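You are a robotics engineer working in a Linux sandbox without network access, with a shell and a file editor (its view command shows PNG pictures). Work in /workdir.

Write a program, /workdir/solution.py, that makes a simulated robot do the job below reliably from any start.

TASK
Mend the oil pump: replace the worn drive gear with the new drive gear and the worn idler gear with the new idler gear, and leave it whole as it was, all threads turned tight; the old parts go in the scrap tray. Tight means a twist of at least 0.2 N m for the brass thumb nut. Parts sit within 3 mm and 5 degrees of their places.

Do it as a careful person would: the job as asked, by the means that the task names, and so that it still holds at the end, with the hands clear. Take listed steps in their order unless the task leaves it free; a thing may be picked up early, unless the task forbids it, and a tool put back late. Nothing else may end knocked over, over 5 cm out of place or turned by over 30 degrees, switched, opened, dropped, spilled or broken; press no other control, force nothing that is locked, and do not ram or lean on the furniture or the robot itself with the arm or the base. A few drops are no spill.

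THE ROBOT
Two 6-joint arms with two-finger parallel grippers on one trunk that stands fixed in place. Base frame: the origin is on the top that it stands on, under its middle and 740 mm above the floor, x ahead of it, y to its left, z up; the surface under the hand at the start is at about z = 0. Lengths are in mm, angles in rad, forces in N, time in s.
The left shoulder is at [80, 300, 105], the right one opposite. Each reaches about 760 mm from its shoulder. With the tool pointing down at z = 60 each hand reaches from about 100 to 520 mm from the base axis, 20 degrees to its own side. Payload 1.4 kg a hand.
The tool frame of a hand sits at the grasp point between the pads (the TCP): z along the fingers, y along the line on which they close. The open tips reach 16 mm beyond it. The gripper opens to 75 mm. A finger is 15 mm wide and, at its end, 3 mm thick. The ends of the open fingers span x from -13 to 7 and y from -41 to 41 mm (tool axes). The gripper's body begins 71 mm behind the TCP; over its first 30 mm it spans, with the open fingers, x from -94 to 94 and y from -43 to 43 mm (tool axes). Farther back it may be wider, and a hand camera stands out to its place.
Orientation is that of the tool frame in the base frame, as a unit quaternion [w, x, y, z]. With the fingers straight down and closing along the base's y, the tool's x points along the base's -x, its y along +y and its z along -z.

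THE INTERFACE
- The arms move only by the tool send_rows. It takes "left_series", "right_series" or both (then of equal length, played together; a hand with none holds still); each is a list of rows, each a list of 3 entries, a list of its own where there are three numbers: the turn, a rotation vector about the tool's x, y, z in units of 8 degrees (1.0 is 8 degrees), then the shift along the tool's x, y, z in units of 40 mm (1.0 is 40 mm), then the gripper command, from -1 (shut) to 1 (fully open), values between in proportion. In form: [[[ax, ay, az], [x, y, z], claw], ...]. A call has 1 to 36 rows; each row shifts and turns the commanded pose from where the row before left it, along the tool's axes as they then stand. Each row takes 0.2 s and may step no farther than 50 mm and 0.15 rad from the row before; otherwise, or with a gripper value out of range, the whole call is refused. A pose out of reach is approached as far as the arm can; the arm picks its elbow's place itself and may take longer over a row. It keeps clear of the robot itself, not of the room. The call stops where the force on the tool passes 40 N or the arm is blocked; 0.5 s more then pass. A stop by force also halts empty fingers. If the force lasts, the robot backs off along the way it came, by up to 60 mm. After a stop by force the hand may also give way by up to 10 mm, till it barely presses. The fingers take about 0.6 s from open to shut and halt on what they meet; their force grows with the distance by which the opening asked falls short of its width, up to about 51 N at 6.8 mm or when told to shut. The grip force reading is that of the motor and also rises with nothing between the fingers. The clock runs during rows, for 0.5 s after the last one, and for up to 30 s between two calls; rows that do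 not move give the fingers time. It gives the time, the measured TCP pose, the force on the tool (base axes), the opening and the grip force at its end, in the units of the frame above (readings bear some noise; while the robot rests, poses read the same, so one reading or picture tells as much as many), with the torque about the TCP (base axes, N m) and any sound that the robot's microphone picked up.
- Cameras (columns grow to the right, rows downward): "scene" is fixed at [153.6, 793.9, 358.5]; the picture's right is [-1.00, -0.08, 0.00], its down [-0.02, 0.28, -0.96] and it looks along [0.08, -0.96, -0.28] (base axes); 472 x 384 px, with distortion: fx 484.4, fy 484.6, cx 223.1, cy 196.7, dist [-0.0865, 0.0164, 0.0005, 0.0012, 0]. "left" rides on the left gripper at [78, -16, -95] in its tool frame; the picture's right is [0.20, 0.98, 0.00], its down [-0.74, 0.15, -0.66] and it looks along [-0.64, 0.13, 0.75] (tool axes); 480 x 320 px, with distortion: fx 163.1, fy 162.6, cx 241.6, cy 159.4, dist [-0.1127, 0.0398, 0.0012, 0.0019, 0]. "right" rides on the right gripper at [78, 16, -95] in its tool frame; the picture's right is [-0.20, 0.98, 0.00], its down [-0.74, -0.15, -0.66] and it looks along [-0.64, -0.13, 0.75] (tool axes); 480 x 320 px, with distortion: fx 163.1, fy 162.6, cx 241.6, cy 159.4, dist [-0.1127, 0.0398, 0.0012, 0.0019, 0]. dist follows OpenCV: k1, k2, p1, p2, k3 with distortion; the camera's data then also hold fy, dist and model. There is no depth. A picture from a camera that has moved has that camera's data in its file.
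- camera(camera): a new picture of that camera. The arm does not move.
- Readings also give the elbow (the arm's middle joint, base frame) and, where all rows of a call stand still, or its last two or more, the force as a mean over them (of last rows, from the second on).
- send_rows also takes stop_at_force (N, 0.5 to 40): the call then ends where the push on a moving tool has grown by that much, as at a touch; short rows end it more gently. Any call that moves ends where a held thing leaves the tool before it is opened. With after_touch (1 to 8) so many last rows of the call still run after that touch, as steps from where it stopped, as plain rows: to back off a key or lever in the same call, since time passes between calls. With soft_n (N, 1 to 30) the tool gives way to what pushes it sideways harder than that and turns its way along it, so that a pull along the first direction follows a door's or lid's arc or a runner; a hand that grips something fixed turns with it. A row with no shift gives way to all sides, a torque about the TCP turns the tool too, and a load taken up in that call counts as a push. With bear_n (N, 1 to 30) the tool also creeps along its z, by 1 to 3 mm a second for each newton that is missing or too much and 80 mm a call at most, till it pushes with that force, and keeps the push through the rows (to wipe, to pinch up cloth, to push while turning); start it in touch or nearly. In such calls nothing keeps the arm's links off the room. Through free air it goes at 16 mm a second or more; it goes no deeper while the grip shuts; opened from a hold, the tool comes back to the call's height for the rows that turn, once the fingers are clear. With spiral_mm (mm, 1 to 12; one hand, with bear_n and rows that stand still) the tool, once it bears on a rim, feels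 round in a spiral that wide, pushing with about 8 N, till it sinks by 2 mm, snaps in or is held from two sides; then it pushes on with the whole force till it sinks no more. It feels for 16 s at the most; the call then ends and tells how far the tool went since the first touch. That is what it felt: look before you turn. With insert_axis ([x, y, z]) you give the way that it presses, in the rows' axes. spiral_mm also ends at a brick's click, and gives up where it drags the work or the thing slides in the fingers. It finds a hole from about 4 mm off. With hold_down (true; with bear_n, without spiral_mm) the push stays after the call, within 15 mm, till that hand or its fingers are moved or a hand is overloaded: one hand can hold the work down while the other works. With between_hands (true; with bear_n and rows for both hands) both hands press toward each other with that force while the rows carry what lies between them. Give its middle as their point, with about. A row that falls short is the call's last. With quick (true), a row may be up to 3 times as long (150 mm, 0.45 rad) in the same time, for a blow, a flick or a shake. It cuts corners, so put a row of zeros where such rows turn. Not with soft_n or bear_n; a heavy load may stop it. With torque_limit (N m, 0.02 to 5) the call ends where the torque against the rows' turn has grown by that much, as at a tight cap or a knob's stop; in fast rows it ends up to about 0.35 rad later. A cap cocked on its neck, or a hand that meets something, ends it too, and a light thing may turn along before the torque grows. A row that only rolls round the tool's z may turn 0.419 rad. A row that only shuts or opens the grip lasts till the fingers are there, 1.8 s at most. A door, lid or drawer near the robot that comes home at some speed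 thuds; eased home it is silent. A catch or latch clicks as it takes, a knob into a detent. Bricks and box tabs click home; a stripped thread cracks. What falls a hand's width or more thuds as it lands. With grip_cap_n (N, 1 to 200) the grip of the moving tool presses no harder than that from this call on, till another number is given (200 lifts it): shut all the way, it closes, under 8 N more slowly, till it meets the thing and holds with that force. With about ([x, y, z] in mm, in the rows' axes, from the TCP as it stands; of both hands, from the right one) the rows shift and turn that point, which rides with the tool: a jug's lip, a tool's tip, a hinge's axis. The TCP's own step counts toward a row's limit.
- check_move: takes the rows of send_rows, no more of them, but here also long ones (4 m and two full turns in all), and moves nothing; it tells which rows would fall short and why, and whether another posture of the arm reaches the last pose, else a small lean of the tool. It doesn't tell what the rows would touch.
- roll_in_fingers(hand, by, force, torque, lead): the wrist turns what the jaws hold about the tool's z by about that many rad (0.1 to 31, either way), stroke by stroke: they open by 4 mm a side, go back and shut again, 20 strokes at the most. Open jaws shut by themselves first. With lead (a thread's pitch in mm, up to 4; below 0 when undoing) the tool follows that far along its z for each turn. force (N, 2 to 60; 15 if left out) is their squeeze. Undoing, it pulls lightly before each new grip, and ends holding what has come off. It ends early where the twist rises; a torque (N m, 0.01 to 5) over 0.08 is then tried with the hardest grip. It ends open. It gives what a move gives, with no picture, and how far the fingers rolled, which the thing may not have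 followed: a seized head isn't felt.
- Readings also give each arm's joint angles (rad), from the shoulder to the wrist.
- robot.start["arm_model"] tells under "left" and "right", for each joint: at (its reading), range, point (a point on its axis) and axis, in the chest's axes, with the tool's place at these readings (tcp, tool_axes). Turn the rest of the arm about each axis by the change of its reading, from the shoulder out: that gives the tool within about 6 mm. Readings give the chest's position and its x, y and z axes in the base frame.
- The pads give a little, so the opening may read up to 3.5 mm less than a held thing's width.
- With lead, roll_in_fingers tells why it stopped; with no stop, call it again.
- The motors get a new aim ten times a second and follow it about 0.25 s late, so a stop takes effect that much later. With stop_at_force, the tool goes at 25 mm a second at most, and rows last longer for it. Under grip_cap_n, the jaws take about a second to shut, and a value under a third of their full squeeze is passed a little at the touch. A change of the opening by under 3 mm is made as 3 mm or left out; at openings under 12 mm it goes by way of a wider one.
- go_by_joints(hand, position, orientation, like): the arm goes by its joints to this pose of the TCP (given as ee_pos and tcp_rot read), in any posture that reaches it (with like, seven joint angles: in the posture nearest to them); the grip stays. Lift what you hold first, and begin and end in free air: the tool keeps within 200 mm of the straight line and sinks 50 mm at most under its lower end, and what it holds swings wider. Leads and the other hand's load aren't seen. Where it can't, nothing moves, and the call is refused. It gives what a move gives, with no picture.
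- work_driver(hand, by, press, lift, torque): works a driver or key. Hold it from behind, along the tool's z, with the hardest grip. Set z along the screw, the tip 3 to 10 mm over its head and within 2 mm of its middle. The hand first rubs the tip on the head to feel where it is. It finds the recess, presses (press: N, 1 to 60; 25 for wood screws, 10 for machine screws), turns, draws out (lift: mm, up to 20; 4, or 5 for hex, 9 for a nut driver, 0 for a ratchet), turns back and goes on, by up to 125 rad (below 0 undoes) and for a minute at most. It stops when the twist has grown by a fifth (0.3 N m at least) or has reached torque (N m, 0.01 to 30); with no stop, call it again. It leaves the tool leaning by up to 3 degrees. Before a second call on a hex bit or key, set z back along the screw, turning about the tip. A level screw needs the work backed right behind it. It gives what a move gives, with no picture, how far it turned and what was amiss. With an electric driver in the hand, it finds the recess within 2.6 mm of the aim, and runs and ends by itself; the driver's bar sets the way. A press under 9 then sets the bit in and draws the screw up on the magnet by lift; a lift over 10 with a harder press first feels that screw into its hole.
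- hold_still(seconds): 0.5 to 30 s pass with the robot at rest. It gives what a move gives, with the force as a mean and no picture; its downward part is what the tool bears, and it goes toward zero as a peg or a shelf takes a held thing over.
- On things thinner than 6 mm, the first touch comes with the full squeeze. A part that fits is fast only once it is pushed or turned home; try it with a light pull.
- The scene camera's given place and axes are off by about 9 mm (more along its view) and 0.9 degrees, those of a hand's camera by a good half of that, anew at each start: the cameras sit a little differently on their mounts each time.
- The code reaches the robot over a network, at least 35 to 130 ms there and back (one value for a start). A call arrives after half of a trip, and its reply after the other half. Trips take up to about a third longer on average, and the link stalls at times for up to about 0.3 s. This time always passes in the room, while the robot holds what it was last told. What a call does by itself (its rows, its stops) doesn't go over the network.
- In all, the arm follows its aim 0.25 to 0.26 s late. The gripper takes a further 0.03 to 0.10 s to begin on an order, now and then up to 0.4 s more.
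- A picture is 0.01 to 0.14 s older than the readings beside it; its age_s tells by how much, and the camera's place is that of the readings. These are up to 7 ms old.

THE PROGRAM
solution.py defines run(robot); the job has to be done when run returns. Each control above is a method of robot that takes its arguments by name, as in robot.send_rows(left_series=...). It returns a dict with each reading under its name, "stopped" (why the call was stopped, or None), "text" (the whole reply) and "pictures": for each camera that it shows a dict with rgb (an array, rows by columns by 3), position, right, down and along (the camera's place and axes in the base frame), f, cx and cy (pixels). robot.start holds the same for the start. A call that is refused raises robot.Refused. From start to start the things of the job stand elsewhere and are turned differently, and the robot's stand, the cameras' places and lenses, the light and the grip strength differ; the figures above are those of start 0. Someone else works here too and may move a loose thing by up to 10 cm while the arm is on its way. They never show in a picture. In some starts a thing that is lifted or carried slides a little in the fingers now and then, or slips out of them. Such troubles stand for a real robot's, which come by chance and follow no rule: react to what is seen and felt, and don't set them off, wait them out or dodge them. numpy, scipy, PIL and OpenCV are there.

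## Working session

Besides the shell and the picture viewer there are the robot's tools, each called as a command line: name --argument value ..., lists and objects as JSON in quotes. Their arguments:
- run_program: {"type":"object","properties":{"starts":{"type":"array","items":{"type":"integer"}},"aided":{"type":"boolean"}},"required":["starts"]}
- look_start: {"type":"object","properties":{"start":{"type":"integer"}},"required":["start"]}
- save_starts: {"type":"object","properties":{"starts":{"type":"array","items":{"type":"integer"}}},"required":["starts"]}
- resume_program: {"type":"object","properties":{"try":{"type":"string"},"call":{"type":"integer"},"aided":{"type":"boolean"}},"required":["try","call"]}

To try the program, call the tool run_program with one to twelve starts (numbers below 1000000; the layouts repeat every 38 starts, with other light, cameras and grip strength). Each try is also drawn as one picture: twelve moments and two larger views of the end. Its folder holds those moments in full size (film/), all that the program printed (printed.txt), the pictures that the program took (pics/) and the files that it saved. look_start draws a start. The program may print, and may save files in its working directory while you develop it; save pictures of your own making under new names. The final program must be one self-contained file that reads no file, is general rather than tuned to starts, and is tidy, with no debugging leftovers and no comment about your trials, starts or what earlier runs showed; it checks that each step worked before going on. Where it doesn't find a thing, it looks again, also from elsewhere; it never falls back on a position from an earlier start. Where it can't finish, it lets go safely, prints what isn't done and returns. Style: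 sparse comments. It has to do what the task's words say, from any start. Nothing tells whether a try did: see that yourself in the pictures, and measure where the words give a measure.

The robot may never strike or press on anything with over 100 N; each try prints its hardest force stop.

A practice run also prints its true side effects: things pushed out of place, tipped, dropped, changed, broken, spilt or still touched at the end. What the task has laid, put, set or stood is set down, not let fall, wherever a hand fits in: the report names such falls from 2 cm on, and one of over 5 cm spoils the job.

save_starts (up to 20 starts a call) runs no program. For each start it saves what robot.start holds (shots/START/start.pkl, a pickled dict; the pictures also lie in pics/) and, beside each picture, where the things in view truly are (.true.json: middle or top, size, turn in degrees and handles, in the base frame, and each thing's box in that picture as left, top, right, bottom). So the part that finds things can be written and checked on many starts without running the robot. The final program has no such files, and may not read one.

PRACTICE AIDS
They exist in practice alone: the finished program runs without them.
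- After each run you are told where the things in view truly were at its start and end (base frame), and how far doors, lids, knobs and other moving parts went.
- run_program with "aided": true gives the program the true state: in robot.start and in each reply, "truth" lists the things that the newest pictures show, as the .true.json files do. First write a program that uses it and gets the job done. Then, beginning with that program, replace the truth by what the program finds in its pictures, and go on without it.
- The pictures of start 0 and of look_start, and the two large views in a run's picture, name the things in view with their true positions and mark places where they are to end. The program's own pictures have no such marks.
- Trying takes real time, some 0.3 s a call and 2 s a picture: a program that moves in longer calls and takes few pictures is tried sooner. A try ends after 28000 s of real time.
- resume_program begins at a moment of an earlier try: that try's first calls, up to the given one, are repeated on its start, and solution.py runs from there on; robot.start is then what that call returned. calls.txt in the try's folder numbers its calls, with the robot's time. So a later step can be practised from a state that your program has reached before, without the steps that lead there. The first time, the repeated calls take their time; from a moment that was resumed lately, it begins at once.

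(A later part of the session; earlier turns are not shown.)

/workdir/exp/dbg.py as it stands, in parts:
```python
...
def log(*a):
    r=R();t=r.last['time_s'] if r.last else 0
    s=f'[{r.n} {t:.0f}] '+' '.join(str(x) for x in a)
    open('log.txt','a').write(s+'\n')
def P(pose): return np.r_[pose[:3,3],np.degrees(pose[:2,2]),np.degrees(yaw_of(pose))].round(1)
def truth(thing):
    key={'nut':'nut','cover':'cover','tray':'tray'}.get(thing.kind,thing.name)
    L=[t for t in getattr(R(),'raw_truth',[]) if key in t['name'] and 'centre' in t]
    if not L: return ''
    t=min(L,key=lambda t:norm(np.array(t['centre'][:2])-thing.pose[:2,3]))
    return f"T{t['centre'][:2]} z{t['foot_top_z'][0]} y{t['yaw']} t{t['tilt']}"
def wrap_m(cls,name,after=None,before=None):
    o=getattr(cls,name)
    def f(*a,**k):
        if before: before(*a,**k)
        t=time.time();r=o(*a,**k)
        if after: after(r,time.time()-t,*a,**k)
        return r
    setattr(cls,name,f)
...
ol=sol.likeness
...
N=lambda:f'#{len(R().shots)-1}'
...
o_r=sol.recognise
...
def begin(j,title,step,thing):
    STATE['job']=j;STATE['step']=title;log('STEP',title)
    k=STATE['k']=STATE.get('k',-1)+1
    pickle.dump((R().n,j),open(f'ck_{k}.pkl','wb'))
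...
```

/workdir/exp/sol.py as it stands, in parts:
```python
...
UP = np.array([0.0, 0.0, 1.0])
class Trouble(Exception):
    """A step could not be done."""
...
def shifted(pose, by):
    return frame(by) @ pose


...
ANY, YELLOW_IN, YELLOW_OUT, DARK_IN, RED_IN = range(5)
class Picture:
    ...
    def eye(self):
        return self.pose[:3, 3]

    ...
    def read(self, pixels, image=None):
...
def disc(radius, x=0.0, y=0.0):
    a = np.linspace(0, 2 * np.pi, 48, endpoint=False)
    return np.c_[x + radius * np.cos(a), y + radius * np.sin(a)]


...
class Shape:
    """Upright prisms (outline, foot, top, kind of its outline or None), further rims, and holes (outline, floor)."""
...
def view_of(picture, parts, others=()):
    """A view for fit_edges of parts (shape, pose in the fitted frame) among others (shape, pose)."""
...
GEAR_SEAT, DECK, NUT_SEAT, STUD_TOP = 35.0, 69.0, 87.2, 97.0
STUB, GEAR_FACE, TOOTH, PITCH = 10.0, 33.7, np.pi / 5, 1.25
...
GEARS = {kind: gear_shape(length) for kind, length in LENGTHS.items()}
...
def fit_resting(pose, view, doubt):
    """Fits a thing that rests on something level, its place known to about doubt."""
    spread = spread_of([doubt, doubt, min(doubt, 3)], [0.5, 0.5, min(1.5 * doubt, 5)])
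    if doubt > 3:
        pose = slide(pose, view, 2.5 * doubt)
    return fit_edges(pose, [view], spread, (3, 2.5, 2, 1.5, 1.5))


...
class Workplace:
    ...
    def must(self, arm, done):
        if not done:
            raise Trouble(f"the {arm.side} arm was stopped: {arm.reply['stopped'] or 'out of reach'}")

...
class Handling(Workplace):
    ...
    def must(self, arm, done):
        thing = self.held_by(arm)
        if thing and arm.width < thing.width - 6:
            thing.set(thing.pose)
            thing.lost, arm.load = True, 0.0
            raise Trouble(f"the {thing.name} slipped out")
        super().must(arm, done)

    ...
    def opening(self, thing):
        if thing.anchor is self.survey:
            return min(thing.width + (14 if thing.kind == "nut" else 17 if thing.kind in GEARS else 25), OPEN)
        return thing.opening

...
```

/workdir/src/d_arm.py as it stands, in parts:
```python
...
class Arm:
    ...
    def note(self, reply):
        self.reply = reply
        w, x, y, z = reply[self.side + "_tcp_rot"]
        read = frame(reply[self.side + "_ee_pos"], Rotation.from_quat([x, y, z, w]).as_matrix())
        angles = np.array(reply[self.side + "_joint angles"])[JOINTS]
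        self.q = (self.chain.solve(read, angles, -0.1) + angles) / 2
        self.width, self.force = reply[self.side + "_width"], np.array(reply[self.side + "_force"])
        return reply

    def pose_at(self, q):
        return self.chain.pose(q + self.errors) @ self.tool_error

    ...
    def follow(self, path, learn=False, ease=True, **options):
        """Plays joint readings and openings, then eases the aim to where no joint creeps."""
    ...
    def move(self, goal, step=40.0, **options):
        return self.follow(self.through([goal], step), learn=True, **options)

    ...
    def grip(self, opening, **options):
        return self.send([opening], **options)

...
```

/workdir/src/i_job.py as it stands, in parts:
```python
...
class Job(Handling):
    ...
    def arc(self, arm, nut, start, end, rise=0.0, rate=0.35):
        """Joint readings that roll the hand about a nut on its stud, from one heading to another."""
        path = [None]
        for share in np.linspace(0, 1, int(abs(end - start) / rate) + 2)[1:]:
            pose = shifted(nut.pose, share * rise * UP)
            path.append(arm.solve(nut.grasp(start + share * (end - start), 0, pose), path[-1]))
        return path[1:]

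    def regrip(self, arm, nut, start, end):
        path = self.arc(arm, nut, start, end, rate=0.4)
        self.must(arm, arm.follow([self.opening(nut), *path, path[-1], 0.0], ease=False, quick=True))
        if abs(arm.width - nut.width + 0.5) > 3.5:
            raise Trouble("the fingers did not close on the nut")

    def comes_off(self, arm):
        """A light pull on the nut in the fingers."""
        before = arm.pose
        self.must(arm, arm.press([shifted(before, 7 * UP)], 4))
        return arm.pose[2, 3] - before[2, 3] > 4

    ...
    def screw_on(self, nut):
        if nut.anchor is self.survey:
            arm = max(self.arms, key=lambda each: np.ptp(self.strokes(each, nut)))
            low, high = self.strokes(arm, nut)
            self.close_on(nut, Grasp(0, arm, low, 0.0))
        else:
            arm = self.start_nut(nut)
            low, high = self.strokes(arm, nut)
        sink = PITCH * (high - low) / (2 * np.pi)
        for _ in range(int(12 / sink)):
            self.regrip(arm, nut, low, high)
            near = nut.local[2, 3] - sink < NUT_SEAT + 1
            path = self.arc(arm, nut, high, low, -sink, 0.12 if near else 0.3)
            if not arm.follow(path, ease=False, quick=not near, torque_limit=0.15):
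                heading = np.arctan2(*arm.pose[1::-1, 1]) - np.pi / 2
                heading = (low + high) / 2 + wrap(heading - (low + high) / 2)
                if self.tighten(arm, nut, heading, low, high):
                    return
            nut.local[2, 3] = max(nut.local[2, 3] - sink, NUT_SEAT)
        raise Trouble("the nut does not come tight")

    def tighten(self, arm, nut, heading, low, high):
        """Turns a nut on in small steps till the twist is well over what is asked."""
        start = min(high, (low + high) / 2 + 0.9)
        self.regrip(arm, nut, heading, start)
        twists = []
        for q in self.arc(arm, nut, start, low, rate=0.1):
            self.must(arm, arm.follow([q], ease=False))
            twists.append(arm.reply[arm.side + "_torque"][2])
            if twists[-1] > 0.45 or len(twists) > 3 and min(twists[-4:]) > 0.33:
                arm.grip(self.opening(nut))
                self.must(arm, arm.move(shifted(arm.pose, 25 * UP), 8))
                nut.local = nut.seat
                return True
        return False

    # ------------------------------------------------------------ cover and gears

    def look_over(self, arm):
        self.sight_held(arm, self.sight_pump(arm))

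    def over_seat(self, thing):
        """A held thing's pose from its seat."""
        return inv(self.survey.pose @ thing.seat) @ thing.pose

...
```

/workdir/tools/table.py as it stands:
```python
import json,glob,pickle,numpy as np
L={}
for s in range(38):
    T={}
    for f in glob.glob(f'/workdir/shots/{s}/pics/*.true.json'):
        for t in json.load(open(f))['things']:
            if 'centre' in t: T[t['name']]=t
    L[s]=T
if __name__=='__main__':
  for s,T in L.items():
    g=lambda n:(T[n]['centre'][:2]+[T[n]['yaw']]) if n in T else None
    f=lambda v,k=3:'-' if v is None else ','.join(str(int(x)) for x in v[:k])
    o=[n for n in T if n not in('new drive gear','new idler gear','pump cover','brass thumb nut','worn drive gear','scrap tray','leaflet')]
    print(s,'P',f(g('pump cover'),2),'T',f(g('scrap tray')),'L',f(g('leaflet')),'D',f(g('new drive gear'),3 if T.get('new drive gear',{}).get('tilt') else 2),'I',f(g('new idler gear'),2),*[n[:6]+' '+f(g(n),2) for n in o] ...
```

```bash
cd /workdir && cat src/b_vision.py src/c_shapes.py; cat exp/dbg.py exp/y.py tools/build.py
```

```text
# ---------------------------------------------------------------- pictures and edge fitting

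ANY, YELLOW_IN, YELLOW_OUT, DARK_IN, RED_IN = range(5)


class Picture:
    """A picture as three maps (light, yellow, red) with its lens and the camera's pose."""

    def __init__(self, raw, pose=None):
        self.rgb = np.asarray(raw["rgb"])
        r, g, b = np.moveaxis(self.rgb.astype(np.float32), 2, 0)
        total = r + g + b + 30
        self.maps = np.dstack([2 * np.sqrt(total / 300), 2 * (r + g - 2 * b) / total, 3 * (r - g) / total])
        self.focal = np.array([raw["f"], raw.get("fy", raw["f"])], float)
        self.centre = np.array([raw["cx"], raw["cy"]], float)
        self.dist = np.array(raw.get("dist", [0] * 5), float)
        self.size = np.array(self.rgb.shape[1::-1])
        if pose is None:
            u, _, v = np.linalg.svd(np.array([raw["right"], raw["down"], raw["along"]]).T)
            pose = frame(raw["position"], u @ v)
        self.pose = pose
        self.hand = []

    @property
    def eye(self):
        return self.pose[:3, 3]

    @cached_property
    def grain(self):
        """The direction across the edge at each pixel, as a doubled angle; short where the picture is plain."""
        down, right = np.gradient(cv2.GaussianBlur(self.maps, (0, 0), 0.6), axis=(0, 1))
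        xx, yy, xy = (right * right).sum(2), (down * down).sum(2), (right * down).sum(2)
        return np.dstack([xx - yy, 2 * xy]) / (xx + yy + 3 * np.percentile(xx + yy, 30) + 0.01 ** 2)[..., None]

    def project(self, points):
        """Pixels of points; those behind the camera or far to its side land outside the picture."""
        local = (np.asarray(points, float) - self.eye) @ self.pose[:3, :3]
        depth = np.maximum(local[..., 2], 1e-3)
        x, y = local[..., 0] / depth, local[..., 1] / depth
        k1, k2, p1, p2 = self.dist[:4]
        r = np.minimum(x * x + y * y, 4.0)
        s = 1 + k1 * r + k2 * r * r
        bent = np.stack([x * s + 2 * p1 * x * y + p2 * r + 2 * p2 * np.minimum(x * x, 4),
                         y * s + 2 * p2 * x * y + p1 * r + 2 * p1 * np.minimum(y * y, 4)], -1)
        pixels = bent * self.focal + self.centre
        return np.where((local[..., 2:] > 5) & (np.abs(x) + np.abs(y) < 5)[..., None], pixels, -999.0)

    def rays(self, pixels):
        lens = np.array([[self.focal[0], 0, self.centre[0]], [0, self.focal[1], self.centre[1]], [0, 0, 1]])
        flat = cv2.undistortPointsIter(np.asarray(pixels, float).reshape(-1, 1, 2), lens, self.dist, None, None,
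                                       (3, 30, 1e-7)).reshape(-1, 2)
        return np.c_[flat, np.ones(len(flat))] @ self.pose[:3, :3].T

    def on_level(self, pixels, z):
        rays = self.rays(pixels)
        return self.eye + rays * ((z - self.eye[2]) / np.minimum(rays[:, 2], -1e-3))[:, None]

    def shows(self, pixels, border=3):
        return ((pixels > border) & (pixels < self.size - 1 - border)).all(-1)

    def read(self, pixels, image=None):
        image = self.maps if image is None else image
        flat = np.asarray(pixels, np.float32).reshape(-1, 2)
        rows = -(-len(flat) // 1024)
        padded = np.zeros((rows * 1024, 2), np.float32)
        padded[:len(flat)] = flat
        values = cv2.remap(image, padded.reshape(rows, 1024, 2), None, cv2.INTER_LINEAR,
                           borderMode=cv2.BORDER_REPLICATE)
        return values.reshape(rows * 1024, -1)[:len(flat)].reshape(np.shape(pixels)[:-1] + image.shape[2:])

    def uncovered(self, balls):
        """A map that is 1 where none of the balls (centre, radius) shows."""
        pixels = grid(np.arange(1.5, self.size[1], 4), np.arange(1.5, self.size[0], 4))[..., ::-1]
        centres = balls[:, :3] - self.eye
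        reach = (centres ** 2).sum(1) - balls[:, 3] ** 2
        covered = (unit(self.rays(pixels)) @ centres[reach > 0].T > np.sqrt(reach[reach > 0])).any(1)
        free = cv2.erode((~covered).reshape(pixels.shape[:2]).astype(np.float32), np.ones((3, 3)))
        return cv2.resize(free, tuple(self.size))


class Edges:
    """Points on edges, each with the edge's direction (inside to its left) and its kind."""

    def __init__(self, points, along, outward, kind):
        self.points, self.along, self.outward = (np.asarray(a, float) for a in (points, along, outward))
        self.kind = np.broadcast_to(kind, len(self.points))

    @staticmethod
    def join(parts):
        return Edges(*(np.concatenate([getattr(p, key) for p in parts])
                       for key in ("points", "along", "outward", "kind")))

    @staticmethod
    def line(corners, outward, kind, spacing=2.0):
        corners = np.asarray(corners, float)
        length = np.r_[0, np.cumsum(norm(np.diff(corners, axis=0), axis=1))]
        count = max(1, round(length[-1] / spacing))
        at = (np.arange(count) + 0.5) * length[-1] / count

        def sample(s):
            return np.stack([np.interp(s, length, c) for c in corners.T], -1)

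        along = unit(sample(at + 0.3) - sample(at - 0.3))
        out = np.cross(along, UP) if outward is None else np.broadcast_to(outward, along.shape)
        return Edges(sample(at), along, out, kind)

    def __len__(self):
        return len(self.points)

    def __getitem__(self, which):
        return Edges(self.points[which], self.along[which], self.outward[which], self.kind[which])

    def moved(self, pose):
        axes = pose[:3, :3].T
        return Edges(apply(pose, self.points), self.along @ axes, self.outward @ axes, self.kind)

    def in_picture(self, picture):
        """Pixels and outward normals."""
        pixels = picture.project(self.points)
        along = unit(picture.project(self.points + 0.1 * self.along) - pixels)
        normals = along[:, ::-1] * [1, -1]
        side = ((picture.project(self.points + 0.1 * self.outward) - pixels) * normals).sum(1)
        return pixels, normals * np.where(side < 0, -1, 1)[:, None]


def contrast(change, kind):
    """How much a change of the maps from inside to outside looks like an edge of that kind."""
    light, yellow, red = np.moveaxis(change, -1, 0)
    plain = np.sqrt(light ** 2 + 0.5 * yellow ** 2 + 0.5 * red ** 2)
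    return np.select([kind == YELLOW_IN, kind == YELLOW_OUT, kind == DARK_IN, kind == RED_IN],
                     [-yellow, yellow, light, -red], plain).clip(0)


def seek(picture, pixels, normals, kind, reach):
    """Offset along each normal to the best edge within reach, and that edge's contrast."""
    steps = np.arange(-reach - 1.5, reach + 1.51, 0.5)
    line = pixels[:, None] + steps[:, None] * normals[:, None]
    across = 0.7 * normals[:, None, ::-1] * [1, -1]
    profile = (picture.read(line - across) + picture.read(line + across)) / 2
    strength = contrast(profile[:, 4:] - profile[:, :-4], kind[:, None])
    before, here, after = strength[:, :-2], strength[:, 1:-1], strength[:, 2:]
    steps = steps[3:-3]
    peaks = np.where((here >= before) & (here > after), here, 0)
    best = (np.sqrt(peaks) * np.exp(-0.5 * (steps / reach) ** 2)).argmax(1)
    rows = np.arange(len(best))
    before, here, after = before[rows, best], here[rows, best], after[rows, best]
    fine = 0.25 * (after - before) / np.maximum(2 * here - before - after, 1e-6)
    return steps[best] + fine.clip(-0.3, 0.3), peaks[rows, best]


class Fit:
    """A fitted pose, the information on it (as of nudged) and the share of its edges that were found."""

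    def __init__(self, pose, information, support, count):
        self.pose, self.information, self.support, self.count = pose, information, support, count


def fit_edges(pose, views, spread, reaches=(4, 3, 2, 1.5, 1.5)):
    """Fits a pose to edges. views: (picture, function of the pose that gives the visible edges in its frame).

    spread is the covariance of the first guess.
    """
    guess, prior = pose, inv(spread)
    information, found, count, shown = np.zeros((6, 6)), 0.0, 0, None
    for turn, reach in enumerate(reaches):
        if turn % 2 == 0:
            shown = [edges(pose) for _, edges in views]
        slopes, offsets, weights = [np.zeros((0, 6))], [np.zeros(0)], [np.zeros(0)]
        for (picture, _), local in zip(views, shown):
            if not len(local):
                continue
            edges = local.moved(pose)
            pixels, normals = edges.in_picture(picture)
            offset, strength = seek(picture, pixels, normals, edges.kind, reach)
            pull = np.stack([((picture.project(edges.points + 0.1 * e) - pixels) * normals).sum(1) / 0.1
                             for e in np.eye(3)], -1)
            slopes.append(np.c_[pull, np.cross(edges.points - pose[:3, 3], pull)])
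            offsets.append(offset)
            weights.append((strength / 0.2 - 0.15).clip(0, 1) * picture.shows(pixels))
        slope, offset, weight = np.concatenate(slopes), np.concatenate(offsets), np.concatenate(weights)
        step, back = np.zeros(6), gap(pose, guess)
        for scale in (reach, 0.5 * reach, 0.35 * reach, 0.35 * reach):
            trust = weight / (1 + ((offset - slope @ step) / scale) ** 2) ** 2
            information = (slope.T * trust) @ slope / (0.8 * reach) ** 2
            step = np.linalg.solve(information + prior, (slope.T * trust) @ offset / (0.8 * reach) ** 2 + prior @ back)
        pose = nudged(pose, step)
        count = len(offset)
        found = (np.minimum(3 * weight, 1) * (np.abs(offset - slope @ step) < 0.8)).sum()
    return Fit(pose, information, found / max(count, 1), count)


def agreement(picture, pixels, normals):
    x, y = normals.T
    return (picture.read(pixels, picture.grain) * np.c_[x * x - y * y, 2 * x * y]).sum(-1) * picture.shows(pixels)


def likeness(pose, view):
    """How well a picture's edges run along those of a view: near 0 by chance, 1 at best."""
    edges = view[1](pose).moved(pose)
    return agreement(view[0], *edges.in_picture(view[0])).sum() / max(len(edges), 40) if len(edges) else 0.0


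def slide(pose, view, reach):
    """The pose, moved across the line of sight by up to reach, at which a view's edges show best."""
    picture, edges = view[0], view[1](pose).moved(pose)
    if len(edges) < 10:
        return pose
    edges = edges[::1 + len(edges) // 300]
    pixels, normals = edges.in_picture(picture)
    middle = edges.points.mean(0)
    centre, depth = picture.project(middle), (middle - picture.eye) @ picture.pose[:3, 2]
    span = int(reach * picture.focal[0] / depth) + 1
    steps = np.linspace(-span, span, min(2 * span + 1, 41))
    shifts = np.array(list(itertools.product(steps, steps)))
    at, across = pixels + shifts[:, None], normals * (0.6 + steps[1] - steps[0])
    strength = contrast(picture.read(at + across) - picture.read(at - across), edges.kind)
    score = (np.minimum(strength, 0.4) * np.where(edges.kind == ANY, 0.6, 1) * picture.shows(at)).sum(1)
    best = shifts[(score * (1 - 0.1 * (norm(shifts, axis=1) / span) ** 2)).argmax()]
    return shifted(pose, picture.eye + depth * picture.rays(centre + best)[0] - middle)


def spread_of(shift, turn):
    """A covariance from standard deviations in mm and degrees."""
    return np.diag(np.r_[np.broadcast_to(shift, 3), rad(np.broadcast_to(turn, 3))] ** 2 + 1e-12)


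# ---------------------------------------------------------------- shapes

def disc(radius, x=0.0, y=0.0):
    a = np.linspace(0, 2 * np.pi, 48, endpoint=False)
    return np.c_[x + radius * np.cos(a), y + radius * np.sin(a)]


def box(x0, x1, y0, y1):
    return np.array([[x0, y0], [x1, y0], [x1, y1], [x0, y1]], float)


def hull(*outlines):
    return cv2.convexHull(np.vstack(outlines).astype(np.float32))[:, 0].astype(float)


def rim(outline, z, kind=ANY, spacing=2.0):
    closed = np.vstack([outline, outline[:1]])
    return Edges.line(np.c_[closed, np.full(len(closed), z)], None, kind, spacing)


class Shape:
    """Upright prisms (outline, foot, top, kind of its outline or None), further rims, and holes (outline, floor)."""

    GRID = 0.25

    def __init__(self, prisms, rims=(), holes=(), spacing=1.5):
        self.prisms, self.rims = prisms, list(rims)
        self.ends = [(rim(outline, top, kind, spacing), rim(outline, foot, kind, spacing))
                     for outline, foot, top, kind in prisms if kind is not None]
        self.solids = [(rim(hull(outline), 0, spacing=6), foot, top) for outline, foot, top, _ in prisms]
        self.cloud = np.vstack([side.points + z * UP for side, *ends in self.solids for z in ends])
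        corners = np.vstack([p[0] for p in prisms])
        self.low = np.r_[corners.min(0) - 2, min(p[1] for p in prisms)]
        self.high = np.r_[corners.max(0) + 2, max(p[2] for p in prisms)]
        cells = tuple(np.ceil((self.high - self.low)[1::-1] / self.GRID).astype(int) + 1)
        self.foot, self.top = np.full(cells, 1e3, np.float32), np.full(cells, -1e3, np.float32)
        for outline, foot, top, _ in prisms:
            inside = self.raster(outline)
            self.foot[inside] = np.minimum(self.foot[inside], foot)
            self.top[inside] = np.maximum(self.top[inside], top)
        for outline, floor in holes:
            inside = self.raster(outline)
            self.top[inside] = np.minimum(self.top[inside], floor)
        kernel = cv2.getStructuringElement(cv2.MORPH_ELLIPSE, (5, 5))
        self.top, self.foot = cv2.erode(self.top, kernel) - 0.3, cv2.dilate(self.foot, kernel) - 0.01

    def raster(self, outline):
        mask = np.zeros(self.top.shape, np.uint8)
        cv2.fillPoly(mask, [np.round((outline - self.low[:2]) / self.GRID * 16).astype(np.int32)], 1, shift=4)
        return mask > 0

    def holds(self, points):
        i = ((points[..., 0] - self.low[0]) / self.GRID + 0.5).clip(0, self.top.shape[1] - 1).astype(int)
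        j = ((points[..., 1] - self.low[1]) / self.GRID + 0.5).clip(0, self.top.shape[0] - 1).astype(int)
        return (points[..., 2] < self.top[j, i]) & (points[..., 2] > self.foot[j, i])

    def distance(self, points):
        """About how far points are from the shape, below 0 inside it."""
        least = np.inf
        for side, foot, top in self.solids:
            across = (points @ side.outward.T - (side.points * side.outward).sum(1)).max(1)
            above = np.maximum(foot - points[:, 2], points[:, 2] - top)
            least = np.minimum(least, np.hypot(across.clip(0), above.clip(0)) + np.maximum(across, above).clip(None, 0))
        return least

    def edges(self, eye):
        """Rims, and the upright lines where flanks turn away from the eye."""
        parts = list(self.rims)
        for top, foot in self.ends:
            facing = ((eye - top.points) * top.outward).sum(1) > 0
            parts += [top[~facing], foot[facing]]
            if top.kind[0] == ANY:
                parts.append(top[facing])
        for outline, foot, top, kind in self.prisms:
            if kind is None:
                continue
            sides = np.roll(outline, -1, 0) - outline
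            normals = unit(sides[:, ::-1] * [1, -1])
            facing = ((eye[:2] - outline) * normals).sum(1) > 0
            convex = (np.roll(normals, 1, 0) * sides).sum(1) < 0
            for i in np.flatnonzero((facing != np.roll(facing, 1)) & convex):
                ends = [[*outline[i], foot + 0.7], [*outline[i], top - 0.7]]
                parts.append(Edges.line(ends, [*(normals[i] + normals[i - 1]), 0], kind, 1.5))
        return Edges.join(parts)


def hidden(points, eye, shape, pose):
    """Which points a shape at that pose hides from the eye."""
    back = inv(pose)
    points, eye = apply(back, points), apply(back, eye)
    ray = eye - points
    ray[np.abs(ray) < 1e-6] = 1e-6
    a, b = (shape.low - points) / ray, (shape.high - points) / ray
    enter, leave = np.minimum(a, b).max(1).clip(0), np.maximum(a, b).min(1).clip(None, 1)
    result = np.zeros(len(points), bool)
    through = np.flatnonzero(leave > enter)
    if len(through):
        at = enter[through, None] + (leave - enter)[through, None] * np.linspace(0, 1, 70) ** 1.5
        result[through] = shape.holds(points[through, None] + at[..., None] * ray[through, None]).any(1)
    return result


class Finger:
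    """The finger on the +y side of the tool, its pad at y = 0."""

    Z = np.array([14.7, 6.7, -1.3, -7.3, -16.3, -31.3, -43.3, -62.0, -75.0])
    OUTER = np.array([2.68, 4.18, 5.64, 6.48, 9.12, 15.54, 20.5, 27.0, 27.0])
    INNER = np.array([0.0, 0.17, 0.26, 0.69, 1.27, 2.21, 3.07, 4.0, 4.0])
    BACK = np.array([-4.0, -12.3, -19.3, -24.8, -33.2, -46.9, -58.5, -100.0, -100.0])
    FRONT = 6.2
    low, high = np.array([-100.0, -0.5, -75.0]), np.array([8.0, 29.0, 16.0])

    @classmethod
    def holds(cls, points):
        x, y, z = np.moveaxis(points, -1, 0)
        outer, inner, back = (np.interp(-z, -cls.Z, side) for side in (cls.OUTER, cls.INNER, cls.BACK))
        return (x < cls.FRONT + 1.5) & (x > back - 1.5) & (y > inner - 0.5) & (y < outer + 1.5)

    @classmethod
    def poses(cls, width):
        return [frame([0, side * width / 2, 0], np.diag([1.0, side, 1.0])) for side in (1, -1)]

    @classmethod
    def outline(cls, width, eye):
        """The edges of both fingers against the bench, in the tool's frame."""
        z, parts = cls.Z[:7], []
        for side, pose in zip((1, -1), cls.poses(width)):
            lines = [Edges.line(np.c_[cls.FRONT + 0 * z, cls.OUTER[:7], z], [0, 1, 0], DARK_IN, 1.5),
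                     Edges.line([[cls.FRONT, 0.5, z[0]], [cls.FRONT, 2.2, z[0]]], UP, DARK_IN, 0.8)]
            if width / 2 - side * eye[1] > 12:
                lines.append(Edges.line(np.c_[cls.BACK[:7], cls.INNER[:7], z], [0, -1, 0], DARK_IN, 1.5))
            parts.append(Edges.join(lines).moved(pose))
        return Edges.join(parts)


@lru_cache
def hand_balls(width):
    """Balls (centre, radius) that fill the hand, in the tool's frame."""
    parts = [beads([x, -24, -91], [x, 24, -91], 22, 22) for x in (-75, -55, -35, -15)]
    parts += [beads([-44, 0, -110], [-44, 0, -170], 35, 35), beads([-84, 0, -166], [-44, 0, -240], 45, 45),
              beads([0, 0, -140], [60, 0, -135], 14, 14), beads([90, -22, -110], [90, 22, -110], 20, 20)]
    for z in (14, 11, 8, 4.5, 1, -3, -7, -12, -18, -25, -33, -43, -55, -66):
        outer, inner, back = (np.interp(-z, -Finger.Z, side) for side in (Finger.OUTER, Finger.INNER, Finger.BACK))
        r = (outer - inner) / 2
        row = beads([Finger.FRONT - r, inner + r, z], [max(back, -94) + r, inner + r, z], 1.5 * r, 1.5 * r)
        parts += [carried(at, np.c_[row[:, :3], np.full(len(row), r)]) for at in Finger.poses(width)]
    return np.vstack(parts)


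def visible(picture, edges, others):
    """Which of these edges show, with others (shape, pose) and the picture's own hand about."""
    shown = picture.shows(picture.project(edges.points))
    for shape, pose in list(others) + picture.hand:
        index = np.flatnonzero(shown)
        shown[index] = ~hidden(edges.points[index], picture.eye, shape, pose)
    return shown


def view_of(picture, parts, others=()):
    """A view for fit_edges of parts (shape, pose in the fitted frame) among others (shape, pose)."""

    def edges(pose):
        placed = [(shape, pose @ inner) for shape, inner in parts]
        local = Edges.join([shape.edges(apply(inv(at), picture.eye)).moved(inner)
                            for (shape, at), (_, inner) in zip(placed, parts)])
        local = local[visible(picture, local.moved(pose), placed + list(others))]
        pixels = picture.project(apply(pose, local.points)).round() @ [1, 1000]
        return local[np.sort(np.unique(pixels, return_index=True)[1])]

    return picture, edges

"""Development only: logs the job's inner steps."""
import sol,harness,time,os,sys
from sol import *
from harness import *
def R(): return harness.REC
OUT=[]
def log(*a):
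    r=R();t=r.last['time_s'] if r.last else 0
    s=f'[{r.n} {t:.0f}] '+' '.join(str(x) for x in a)
    open('log.txt','a').write(s+'\n')
def P(pose): return np.r_[pose[:3,3],np.degrees(pose[:2,2]),np.degrees(yaw_of(pose))].round(1)
def truth(thing):
    key={'nut':'nut','cover':'cover','tray':'tray'}.get(thing.kind,thing.name)
    L=[t for t in getattr(R(),'raw_truth',[]) if key in t['name'] and 'centre' in t]
    if not L: return ''
    t=min(L,key=lambda t:norm(np.array(t['centre'][:2])-thing.pose[:2,3]))
    return f"T{t['centre'][:2]} z{t['foot_top_z'][0]} y{t['yaw']} t{t['tilt']}"
def wrap_m(cls,name,after=None,before=None):
    o=getattr(cls,name)
    def f(*a,**k):
        if before: before(*a,**k)
        t=time.time();r=o(*a,**k)
        if after: after(r,time.time()-t,*a,**k)
        return r
    setattr(cls,name,f)
STATE={}
def keep(r,t,arm):
    j=STATE.get('job');rec=R()
    import cv2
    rec.keep(STATE.get('step',''),r,q=r.q,side=arm.side,width=r.width,tool=r.tool,
             things=[(x.name,x.kind,x.pose,x.lost,type(x.anchor).__name__) for x in j.things],pump=j.survey.pose if j.survey else None)
    rec.shots[-1]['truth']=None
wrap_m(Arm,'look',keep)
LIKES=[]
ol=sol.likeness
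def lk(p,v): r=ol(p,v);LIKES.append(r);return r
sol.likeness=lk
def L():
    s=' '.join(f'{x:.2f}' for x in LIKES[-4:]);LIKES.clear();return s
N=lambda:f'#{len(R().shots)-1}'
o_s=Survey.sight
def sg(s,shot,*a,**k):
    b=shot.refresh().tool.copy();r=o_s(s,shot,*a,**k)
    if STATE['job'].survey: log('  pump',N(),f'{r:.2f}',(gap(b,shot.tool)*DEG).round(1))
    return r
Survey.sight=sg
o_h=Handling.sight
def hs(j,arm,thing,doubt):
    b=thing.pose;LIKES.clear()
    try: return o_h(j,arm,thing,doubt)
    finally:
        if thing.anchor is not j.survey: log('  sight',N(),thing.name,L(),P(thing.pose),'d',(thing.pose-b)[:3,3].round(1),truth(thing))
Handling.sight=hs
o_hh=Handling.sight_held
def hh(j,arm,shot):
    t=j.held_by(arm);b=t.local;LIKES.clear();o_hh(j,arm,shot);log('  held',N(),L(),t.local[:3,3].round(1),'d',(gap(b,t.local)*DEG).round(1),'at',P(t.pose),'w',arm.width,truth(t))
Handling.sight_held=hh
o_r=sol.recognise
def rg(thing,place,shots,others,tilt):
    t=time.time();r=o_r(thing,place,shots,others,tilt);log('  recognise',N(),thing.name,tilt,place[:2],f'{r[0]:.2f}',P(r[1]),f'{time.time()-t:.1f}s');return r
sol.recognise=rg
wrap_m(Handling,'choose',lambda r,t,j,thing,*a:log(' choose',thing.name,r and (round(r.cost,1),r.arm.side,round(r.turn,2),r.lean),f'{t:.1f}s'))
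wrap_m(Handling,'put',before=lambda j,arm,pose,*a:log(' put',arm.side,pose is not None and P(pose)))
wrap_m(Handling,'let_go',before=lambda j,arm,*a:log(' let go',P(j.held_by(arm).pose),arm.force))
wrap_m(Handling,'close_on',lambda r,t,j,thing,g:log(' closed',thing.name,g.arm.width,(apply(inv(g.arm.pose)@thing.pose,thing.hold*UP)-PINCH).round(1)))
wrap_m(Job,'strokes',lambda r,t,j,arm,nut:log('  strokes',arm.side,np.round(r,1)))
wrap_m(Job,'comes_off',lambda r,t,j,arm:log('  pull',r,arm.pose[2,3].round(1),arm.force))
def pressed(r,t,arm,poses,*a,**k):
    j=STATE['job'];h=j.held_by(arm)
    if h and h.seat is not None and norm(j.over_seat(h)[:2,3])<20: log('   press',P(j.over_seat(h)),arm.force)
wrap_m(Arm,'press',pressed)
def sent(r,t,arm,*a,**k):
    if not r: log('   STOP',arm.side,P(arm.pose),arm.force,arm.reply[arm.side+'_torque'],extra(arm.reply)[-230:])
    elif 'heard' in arm.reply['text'] or 'sound' in arm.reply['text']: log('   SOUND',extra(arm.reply)[-200:])
wrap_m(Arm,'send',sent)
wrap_m(Job,'tighten',lambda r,t,j,arm,nut,*a:log('  tighten',r,[e[3][arm.side+'_torque'][2] for e in R().log[-10:] if e[1]=='send_rows']))
def begin(j,title,step,thing):
    STATE['job']=j;STATE['step']=title;log('STEP',title)
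    k=STATE['k']=STATE.get('k',-1)+1
    pickle.dump((R().n,j),open(f'ck_{k}.pkl','wb'))
wrap_m(Job,'attempt',before=begin)
def pr(*a): print(*a);log('PRINT',*a)
sol.print=pr
def go(rec,run=None,first=0,last=99):
    j=rec.restore(run,first) if run else Job(rec)
    STATE['job']=j;STATE['k']=first-1
    steps=j.steps()[first:last+1];j.steps=lambda:steps
    Job.__getstate__=lambda s:{k:v for k,v in s.__dict__.items() if k!='steps'}
    t=time.process_time();j.work();print('sim',rec.last['time_s'],'calls',rec.n,'pics',len(rec.shots),'cpu',round(time.process_time()-t))
from dbg import *
Job.TRIES=3
@guarded
def run(rec): go(rec)
import glob,sys
src=''.join(open(f).read() for f in sorted(glob.glob('/workdir/src/*.py')))
open('/workdir/exp/sol.py','w').write(src)
if len(sys.argv)>1:
    if sys.argv[1]=='final': open('/workdir/solution.py','w').write(src)
    else: open('/workdir/solution.py','w').write(f"import sys\nsys.path.insert(0,'/workdir/exp')\n"+open(f'/workdir/exp/{sys.argv[1]}.py').read())
```

```bash
cd /workdir && cat exp/harness.py tools/dev.py; python3 tools/table.py; grep -n "STEP" runs/031_start0/log.txt
```

```text
"""Development only: records calls, keeps checkpoints."""
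import pickle,glob,os,json,traceback,numpy as np
np.set_printoptions(precision=2,suppress=True,linewidth=200)
DEG=np.array([1,1,1,57.296,57.296,57.296])
REC=None
def _rec(): return REC
class Rec:
    def __init__(s,robot):
        global REC
        REC=s;s.robot=robot;s.start=robot.start;s.Refused=robot.Refused;s.n=0;s.log=[];s.shots=[];s.truth={};s.last=None
        s.seen(robot.start)
    def __reduce__(s): return (_rec,())
    def seen(s,r):
        t=r.get('truth')
        if t: s.raw_truth=t
    def __getattr__(s,name):
        f=getattr(s.robot,name)
        def call(**k):
            r=f(**k);s.n+=1;s.seen(r)
            s.log.append((s.n,name,k,{a:b for a,b in r.items() if a!='pictures'}))
            if name!='camera' and 'time_s' in r: s.last=r
            return r
        return call
    def keep(s,tag,picture,**k):
        s.shots.append(dict(tag=tag,n=s.n,rgb=picture.rgb,pose=picture.pose.copy(),raw=dict(f=picture.focal[0],fy=picture.focal[1],cx=picture.centre[0],cy=picture.centre[1],dist=picture.dist),hand=list(picture.hand),truth=getattr(s,'raw_truth',None),**k))
    def checkpoint(s,name,state):
        pickle.dump((s.n,state),open(f'ck_{name}.pkl','wb'));print('CHECKPOINT',name,'call',s.n)
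    def restore(s,run,name):
        s.n,state=pickle.load(open(glob.glob(f'/workdir/runs/{run}*/ck_{name}.pkl')[0],'rb'));return state
    def save(s): pickle.dump(dict(log=s.log,shots=s.shots),open('data.pkl','wb'))
def guarded(f):
    def run(robot):
        rec=Rec(robot)
        try: f(rec)
        except Exception: print(traceback.format_exc())
        finally: rec.save()
    return run
def show(tag,a,goal=None):
    from sol import gap
    r=a.reply;h=a.side
    print(f"[{REC.n} {r['time_s']}] {tag} {h[0]}",a.pose[:3,3],'' if goal is None else gap(goal,a.pose)*DEG,'F',r[h+'_force'],r[h+'_torque'],'w',r[h+'_width'],r[h+'_grip_force'],r['stopped'] or '')
def extra(r):
    "the reply's text without the plain readings"
    return ' | '.join(l for l in r['text'].split('\n') if not l.startswith(('left_','right_','chest','time_s')))
def tr(*names):
    for t in REC.raw_truth:
        if any(n in t['name'] for n in names): print('      truth',t['name'],t.get('centre',t.get('top')),'yaw',t.get('yaw'),'tilt',t.get('tilt'),t.get('foot_top_z'))
import sys;sys.path.insert(0,'/workdir/tools')
import vt,pickle,glob,json
from vt import sheet,load,zoom,qR,ortho,circ
for f in sorted(glob.glob('/workdir/src/*.py')): exec(compile(open(f).read(),f,'exec'))
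np.set_printoptions(precision=2,suppress=True,linewidth=190)
DEG=np.array([1,1,1,57.296,57.296,57.296])
sys.path.insert(0,'/workdir/exp')
def data(run): return pickle.load(open(glob.glob(f'/workdir/runs/{run}*/data.pkl')[0] if 'start' not in run else glob.glob(f'/workdir/runs/{run}/data.pkl')[0],'rb'))
def pic_of(s):
    p=Picture(dict(s['raw'],rgb=s['rgb']),s['pose'].copy());p.hand=[(Finger if getattr(a,'__name__','')=='Finger' else a,b) for a,b in s['hand']];return p
def crop(s,centre,r=60,k=3,pts=()):
    p=pic_of(s);c=p.project(centre)
    c=np.clip(c,[r,r],p.size-r)
    return zoom(dict(rgb=p.rgb),(c[0]-r,c[1]-r,c[0]+r,c[1]+r),k,[(p.project(P),col) for P,col in pts])
class _R:
    def __init__(s,st): s.start=st
def survey(run):
    import sol
    d=data(run);old,T=pickle.load(open(glob.glob(f'/workdir/runs/{run}/arms.pkl')[0],'rb'))
    arms={}
    for s,o in old.items():
        a=Arm.__new__(Arm);a.__dict__.update(o.__dict__);c=Chain.__new__(Chain);c.__dict__.update(o.chain.__dict__);a.chain=c;arms[s]=a
    shots=[]
    for s in d['shots']:
        a=arms[s['side']];a.q,a.width=s['q'],s['width']
        p=Shot(dict(s['raw'],rgb=s['rgb']),s['pose']).taken(a);o=arms['left' if s['side']=='right' else 'right']
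        p.robot=np.vstack([a.links(a.q),o.links(o.solve(pointing([250 if o.side=='right' else 200,o.chain.foot[1],160],0,-.1)))]);shots.append(p)
    return arms,shots,{k[0]:v for k,v in T.items()}
RUNS=sorted(p.split('/')[-1] for p in glob.glob('/workdir/runs/02[89]_*'))
def ready(run):
    arms,shots,T=survey(run)
    for p in shots: p.free=p.uncovered(np.vstack([p.robot,carried(p.tool,hand_balls(p.width))]))
    S=survey_pump(list(arms.values()),shots)
    return arms,shots,T,S
def top(a,lo,hi,marks=(),k=2):
    im=np.nan_to_num((a-lo)/(hi-lo)).clip(0,1)*255
    im=np.dstack([im]*3) if im.ndim==2 else im
    im=cv2.resize(im.astype(np.uint8),None,fx=k,fy=k,interpolation=cv2.INTER_NEAREST)
    for (x,y),col in marks: cv2.circle(im,(int(((y-BENCH[0,0,1])/CELL+.5)*k),int(((x-BENCH[0,0,0])/CELL+.5)*k)),7*k,col,1)
    return np.ascontiguousarray(im[::-1,::-1])
def overlay(s,parts,pose,others=(),r=36,k=5,both=True):
    p=pic_of(s);e=view_of(p,parts,others)[1](pose).moved(pose);px,n=e.in_picture(p);a=agreement(p,px,n)
    c=p.project(apply(pose,np.vstack([q.cloud for q,_ in parts]).mean(0)));c=np.clip(c,[r,r],p.size-r).astype(int);box=(c[0]-r,c[1]-r,c[0]+r,c[1]+r)
    d=dict(rgb=(255*(p.rgb/255.)**.7).astype(np.uint8))
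    o=zoom(d,box,k,[(px[a>.3],(0,255,0)),(px[a<=.3],(255,0,0))])
    return np.hstack([zoom(d,box,k),o]) if both else o
def context(s,*skip):
    o=list(POLE)+(placed(PUMP,s['pump']) if s['pump'] is not None else [])
    for n,k,pose,lost,anc in s['things']:
        if not lost and n not in skip: o+=placed(KINDS[k].parts,pose)
    return o
0 P 270,-100 T 203,-424,-101 L 521,-12,-102 D 261,268 I 192,-234
1 P 270,-100 T 233,-331,-60 L 545,32,-109 D 348,29 I 347,-171
2 P 170,-150 T 272,-419,-53 L 408,-43,-84 D 85,141 I 96,-9
3 P 220,-50 T 356,-298,-72 L 513,37,-90 D 296,327 I 44,84
4 P 320,-150 T 236,-354,-88 L 616,-80,-84 D 445,-9 I 435,191 exhaus 60,-550
5 P 320,-150 T 252,-371,-120 L 572,-133,-70 D 436,199 I 208,-112 exhaus 60,-550
6 P 320,-150 T 286,-469,-113 L 587,-204,-111 D 214,126 I 303,17 exhaus 60,-550
7 P 170,-100 T 255,-353,-115 L 518,8,-98 D 324,87 I 97,18
8 P 270,-100 T 227,-405,-73 L 574,-116,-78 D 318,149 I 305,-190
9 P 320,-100 T 243,-336,-83 L 578,-108,-76 D 262,120 I 387,12 exhaus 60,-500
10 P 220,0 T 274,-277,-121 L 558,-73,-92 D 370,206 I 149,178
11 P 320,-150 T 263,-376,-97 L 624,-23,-72 D 411,233 I 420,66 exhaus 60,-550
12 P 170,-100 T 228,-403,-69 L 411,-69,-87 D 125,30,7 I 112,-80
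13 P 270,-100 T 245,-361,-73 L 557,-110,-100 D 383,80 I 230,274
14 P 220,0 T 240,-258,-78 L 543,87,-86 D - I 325,70
15 P 220,-50 T 299,-317,-71 L 513,24,-96 D 265,327 I 98,101
16 P 320,-150 T 275,-388,-115 L 576,-206,-98 D 231,-183 I - exhaus 60,-550
17 P 170,-100 T 238,-338,-60 L 530,-186,-86 D 3,90 I 84,72
18 P 220,-50 T 244,-373,-112 L 545,-166,-76 D 357,137 I 138,143
19 P 220,-50 T 239,-243,14 L 547,3,-95 D 315,219 I 180,62
20 P 270,-150 T 300,-428,-88 L 603,-182,-95 D 327,-13 I 126,68
21 P 220,0 T 217,-215,-59 L 545,118,-79 D 248,349 I 113,29
22 P 320,-100 T 339,-421,-80 L 625,-159,-94 D 284,41 I 421,219 exhaus 60,-500
23 P 270,-100 T 319,-327,-92 L 534,-71,-81 D 267,282 I 181,-211
24 P 220,-50 T 267,-345,-127 L 587,-47,-90 D 337,228 I 96,54
25 P 270,-100 T 229,-412,-121 L 594,-200,-87 D 492,118 I 407,197
26 P 220,-150 T 367,-460,-107 L 488,-107,-103 D 314,-76 I 301,241 exhaus -40,-550
27 P 220,50 T 357,-265,-61 L 494,146,-83 D 296,-45,175 I -
28 P 120,-100 T 211,-373,-88 L 418,-66,-83 D 253,264 I 213,7
29 P 220,50 T 281,-210,-92 L 529,171,-73 D 326,13 I 124,-33
30 P 270,-100 T 238,-315,-85 L 514,-1,-94 D 310,248 I 228,222
31 P 220,50 T 356,-233,-86 L 591,23,-89 D 397,35 I 333,168
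32 P 220,0 T 241,-330,-105 L 527,-113,-78 D 158,193 I 94,11
33 P 170,50 T 287,-156,-113 L 536,-13,-87 D 301,92 I 308,406
34 P 220,-50 T 366,-271,-99 L 588,23,-91 D 388,155 I 236,84
35 P 270,-100 T 269,-348,-61 L 634,-25,-87 D 401,237 I 356,9
36 P 220,-50 T 221,-382,-104 L 450,-173,-91 D 330,86 I 433,229 exhaus -40,-450
37 P 270,-100 T 261,-400,-50 L 626,-39,-89 D 368,163,-66 I 193,118
1:[0 0] STEP find the pump, the tray and the new gears
11:[59 130] STEP unscrew a thumb nut
27:[108 247] STEP unscrew a thumb nut
43:[155 359] STEP take the cover off
54:[174 390] STEP scrap the worn drive gear
65:[195 429] STEP scrap the worn idler gear
76:[215 466] STEP fit the new drive gear
96:[246 510] STEP fit the new idler gear
116:[279 561] STEP put the cover on
130:[308 608] STEP screw a thumb nut tight
167:[601 920] STEP screw a thumb nut tight
200:[738 1121] STEP clear the hands
```

```bash
cd /workdir && awk '/STEP screw/{c++} c==1' runs/031_start15/log.txt | cut -c1-230 | grep -v "  pump #" | head -60; cat runs/031_start15/printed.txt | head -30
```

```text
[324 622] STEP screw a thumb nut tight
[324 622]   strokes left [-2.9  0.7]
[324 622]   strokes left [-2.9  0.7]
[324 622]  choose thumb nut (np.float64(4.2), 'left', np.float64(0.0), 0.0) 0.5s
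[328 635]   sight #79 thumb nut 0.93 [348.2 182.   -5.7   0.1   0.2 -35.9] d [ 3.2  1.6 -1.6] T[353.0, 169.0] z0.0 y-4.0 t0
[331 637]   sight #80 thumb nut 0.92 [348.  180.9  -6.5   0.1   0.2 -35.9] d [-0.2 -1.1 -0.8] T[353.0, 169.0] z0.0 y-4.0 t0
[333 639]   sight #81 thumb nut 0.92 [346.8 180.2  -5.1   0.1   0.2 -35.9] d [-1.2 -0.7  1.3] T[353.0, 169.0] z0.0 y-4.0 t0
[334 641]  closed thumb nut 26.1 [ 1.4 -1.1 -0.7]
[336 643]   held #82 0.75 [ 0.5 -0.1 19.6] d [ 0.  -0.1  0.3 -0.   0.3  0. ] at [347.3 181.   29.3   0.4   0.2 -36. ] w 26.1 T[353.0, 170.0] z34.0 y-3.0 t0
[336 643]   strokes left [-2.9  0.7]
[338 648]   held #83 0.77 [ 0.2  0.1 19.8] d [-0.2  0.2  0.2  0.   0.5 -0. ] at [219.7  18.3 120.1   0.1   0.1   7.3] w 26.1 T[217.0, 14.0] z122.0 y40.0 t1
[341 650]   held #84 0.70 [ 0.1  0.2 20.1] d [-0.1  0.1  0.3  0.   0.3  0. ] at [221.1  16.7 105.7   0.4   0.1   7.2] w 26.1 T[219.0, 12.0] z107.0 y40.0 t1
[347 659]    press [ 0.6  0.3  4.9 -0.3  0.2  4.3] [0.1 1.  6.3]
[349 666]    press [ -1.    0.7   6.8   0.8   0.4 159. ] [-0.7  2.2 -9.9]
[349 666]   pull False 114.1 [-0.7  2.2 -9.9]
[350 667]   strokes left [-2.9  0.7]
[357 687]    STOP left [219.9  15.8 113.1  -1.1   0.5 -59.6] [-1.8 -0.8 -0.7] [-0.5, 0.04, -0.05] left joints allow a turn about the tool's z of: [3.491, -0.698] | stopped in row 4 (left hand): the torque grew by the amount asked;
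[386 712]   tighten False [0.04, 0.07, 0.03, 0.04, 0.04, 0.07, 0.05, 0.08, 0.06, 0.03]
[401 768]    STOP left [221.9  16.1 108.6  -0.5   0.3 -92.6] [-0.2  0.1  0.5] [-0.55, -0.28, -0.06] left joints allow a turn about the tool's z of: [3.665, -0.524] | stopped in row 5 (left hand): the torque grew by the amount aske
[430 792]   tighten False [0.06, 0.02, 0.05, 0.07, 0.07, 0.05, 0.06, 0.06, 0.04, 0.05]
[433 798]    STOP left [ 220.7   15.4  108.4   -0.5    0.4 -104.6] [-0.6  0.6 -0.2] [-0.55, -0.22, -0.08] left joints allow a turn about the tool's z of: [3.84, -0.524] | stopped in row 4 (left hand): the torque grew by the amount
[461 822]   tighten True [0.05, 0.04, 0.04, 0.05, 0.09, 0.2, 0.34, 0.52, 0.05, -0.01]
The pump is mended.
sim 980.8 calls 518 pics 91 cpu 56
```

```bash
cd /workdir && python3 - <<'E'
import re
p='src/i_job.py';s=open(p).read()
a=s.index("    def regrip(");b=s.index("    def comes_off(")
s=s[:a]+'''    def regrip(self, arm, nut, start, end, closed=0.0):
        path = self.arc(arm, nut, start, end, rate=0.4)
        self.must(arm, arm.follow([self.opening(nut), *path, path[-1], closed], ease=False, quick=True))
        if abs(arm.width - nut.width + 0.5) > 3.5:
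            raise Trouble("the fingers did not close on the nut")

'''+s[b:]
a=s.index("        sink = PITCH * (high - low) / (2 * np.pi)\n        for _ in range(int(12");b=s.index("    # ------------------------------------------------------------ cover and gears")
s=s[:a]+'''        sink = PITCH * (high - low) / (2 * np.pi)
        for _ in range(int(12 / sink)):
            self.regrip(arm, nut, low, high, nut.width - 4.5)  # so light that the pads slip once the nut is down
            self.must(arm, arm.follow(self.arc(arm, nut, high, low, -sink, 0.25), ease=False, quick=True))
            nut.local[2, 3] = max(nut.local[2, 3] - sink, NUT_SEAT)
            if arm.twist > 0.2 and self.tighten(arm, nut, low, min(low + 1.5, high)):
                return
        raise Trouble("the nut does not come tight")

    def tighten(self, arm, nut, low, high):
        """Turns a nut on in small steps till the twist is well over what is asked."""
        middle = arm.pose_at(arm.q)
        self.regrip(arm, nut, low, high)
        twists = []
        for q in self.arc(arm, nut, high, low, rate=0.1):
            self.must(arm, arm.follow([q], ease=False))
            twists.append(arm.twist)
            if twists[-1] > 0.45 or len(twists) > 3 and min(twists[-4:]) > 0.33:
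                arm.grip(self.opening(nut))
                self.must(arm, arm.move(shifted(arm.pose, 25 * UP), 8))
                nut.local = nut.seat.copy()
                return True
        return False

'''.replace("        middle = arm.pose_at(arm.q)\n","")+s[b:]
open(p,'w').write(s)
p='src/d_arm.py';s=open(p).read()
s=s.replace('''        self.width, self.force = reply[self.side + "_width"], np.array(reply[self.side + "_force"])
''','''        self.width, self.force = reply[self.side + "_width"], np.array(reply[self.side + "_force"])
        self.twist = reply[self.side + "_torque"][2]
''')
open(p,'w').write(s)
p='exp/dbg.py';s=open(p).read()
s=s.replace("def begin(","wrap_m(Job,'regrip',before=lambda j,arm,nut,*a:log('   stroke end',arm.twist,arm.force,'grip',arm.reply[arm.side+'_grip_force'],arm.width,'z',nut.local[2,3].round(1),truth(nut)))\ndef begin(")
s=s.replace("t=time.time();r=o_r(thing,place,shots,others,tilt);log('  recognise',N(),thing.name,tilt,place[:2],f'{r[0]:.2f}',P(r[1]),f'{time.time()-t:.1f}s');return r",
"""t=time.time();r=o_r(thing,place,shots,others,tilt)
    up=[round(ol(fit_resting(r[1],v,4).pose,view_of(s,UPPER,others)),2) for s in shots for v in [view_of(s,GEARS['idler'][:1],others)]] if thing.kind in GEARS else ''
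    log('  recognise',N(),thing.name,tilt,place[:2],f'{r[0]:.2f}',P(r[1]),'up',up,f'{time.time()-t:.1f}s');return r""")
s=s.replace("o_r=sol.recognise","UPPER=[(Shape([(disc(5.5),52,67.3,ANY)],spacing=0.7),np.eye(4))]\no_r=sol.recognise")
open(p,'w').write(s)
E
python3 tools/build.py y; cat solution.py
```

```text
import sys
sys.path.insert(0,'/workdir/exp')
from dbg import *
Job.TRIES=3
@guarded
def run(rec): go(rec)
```

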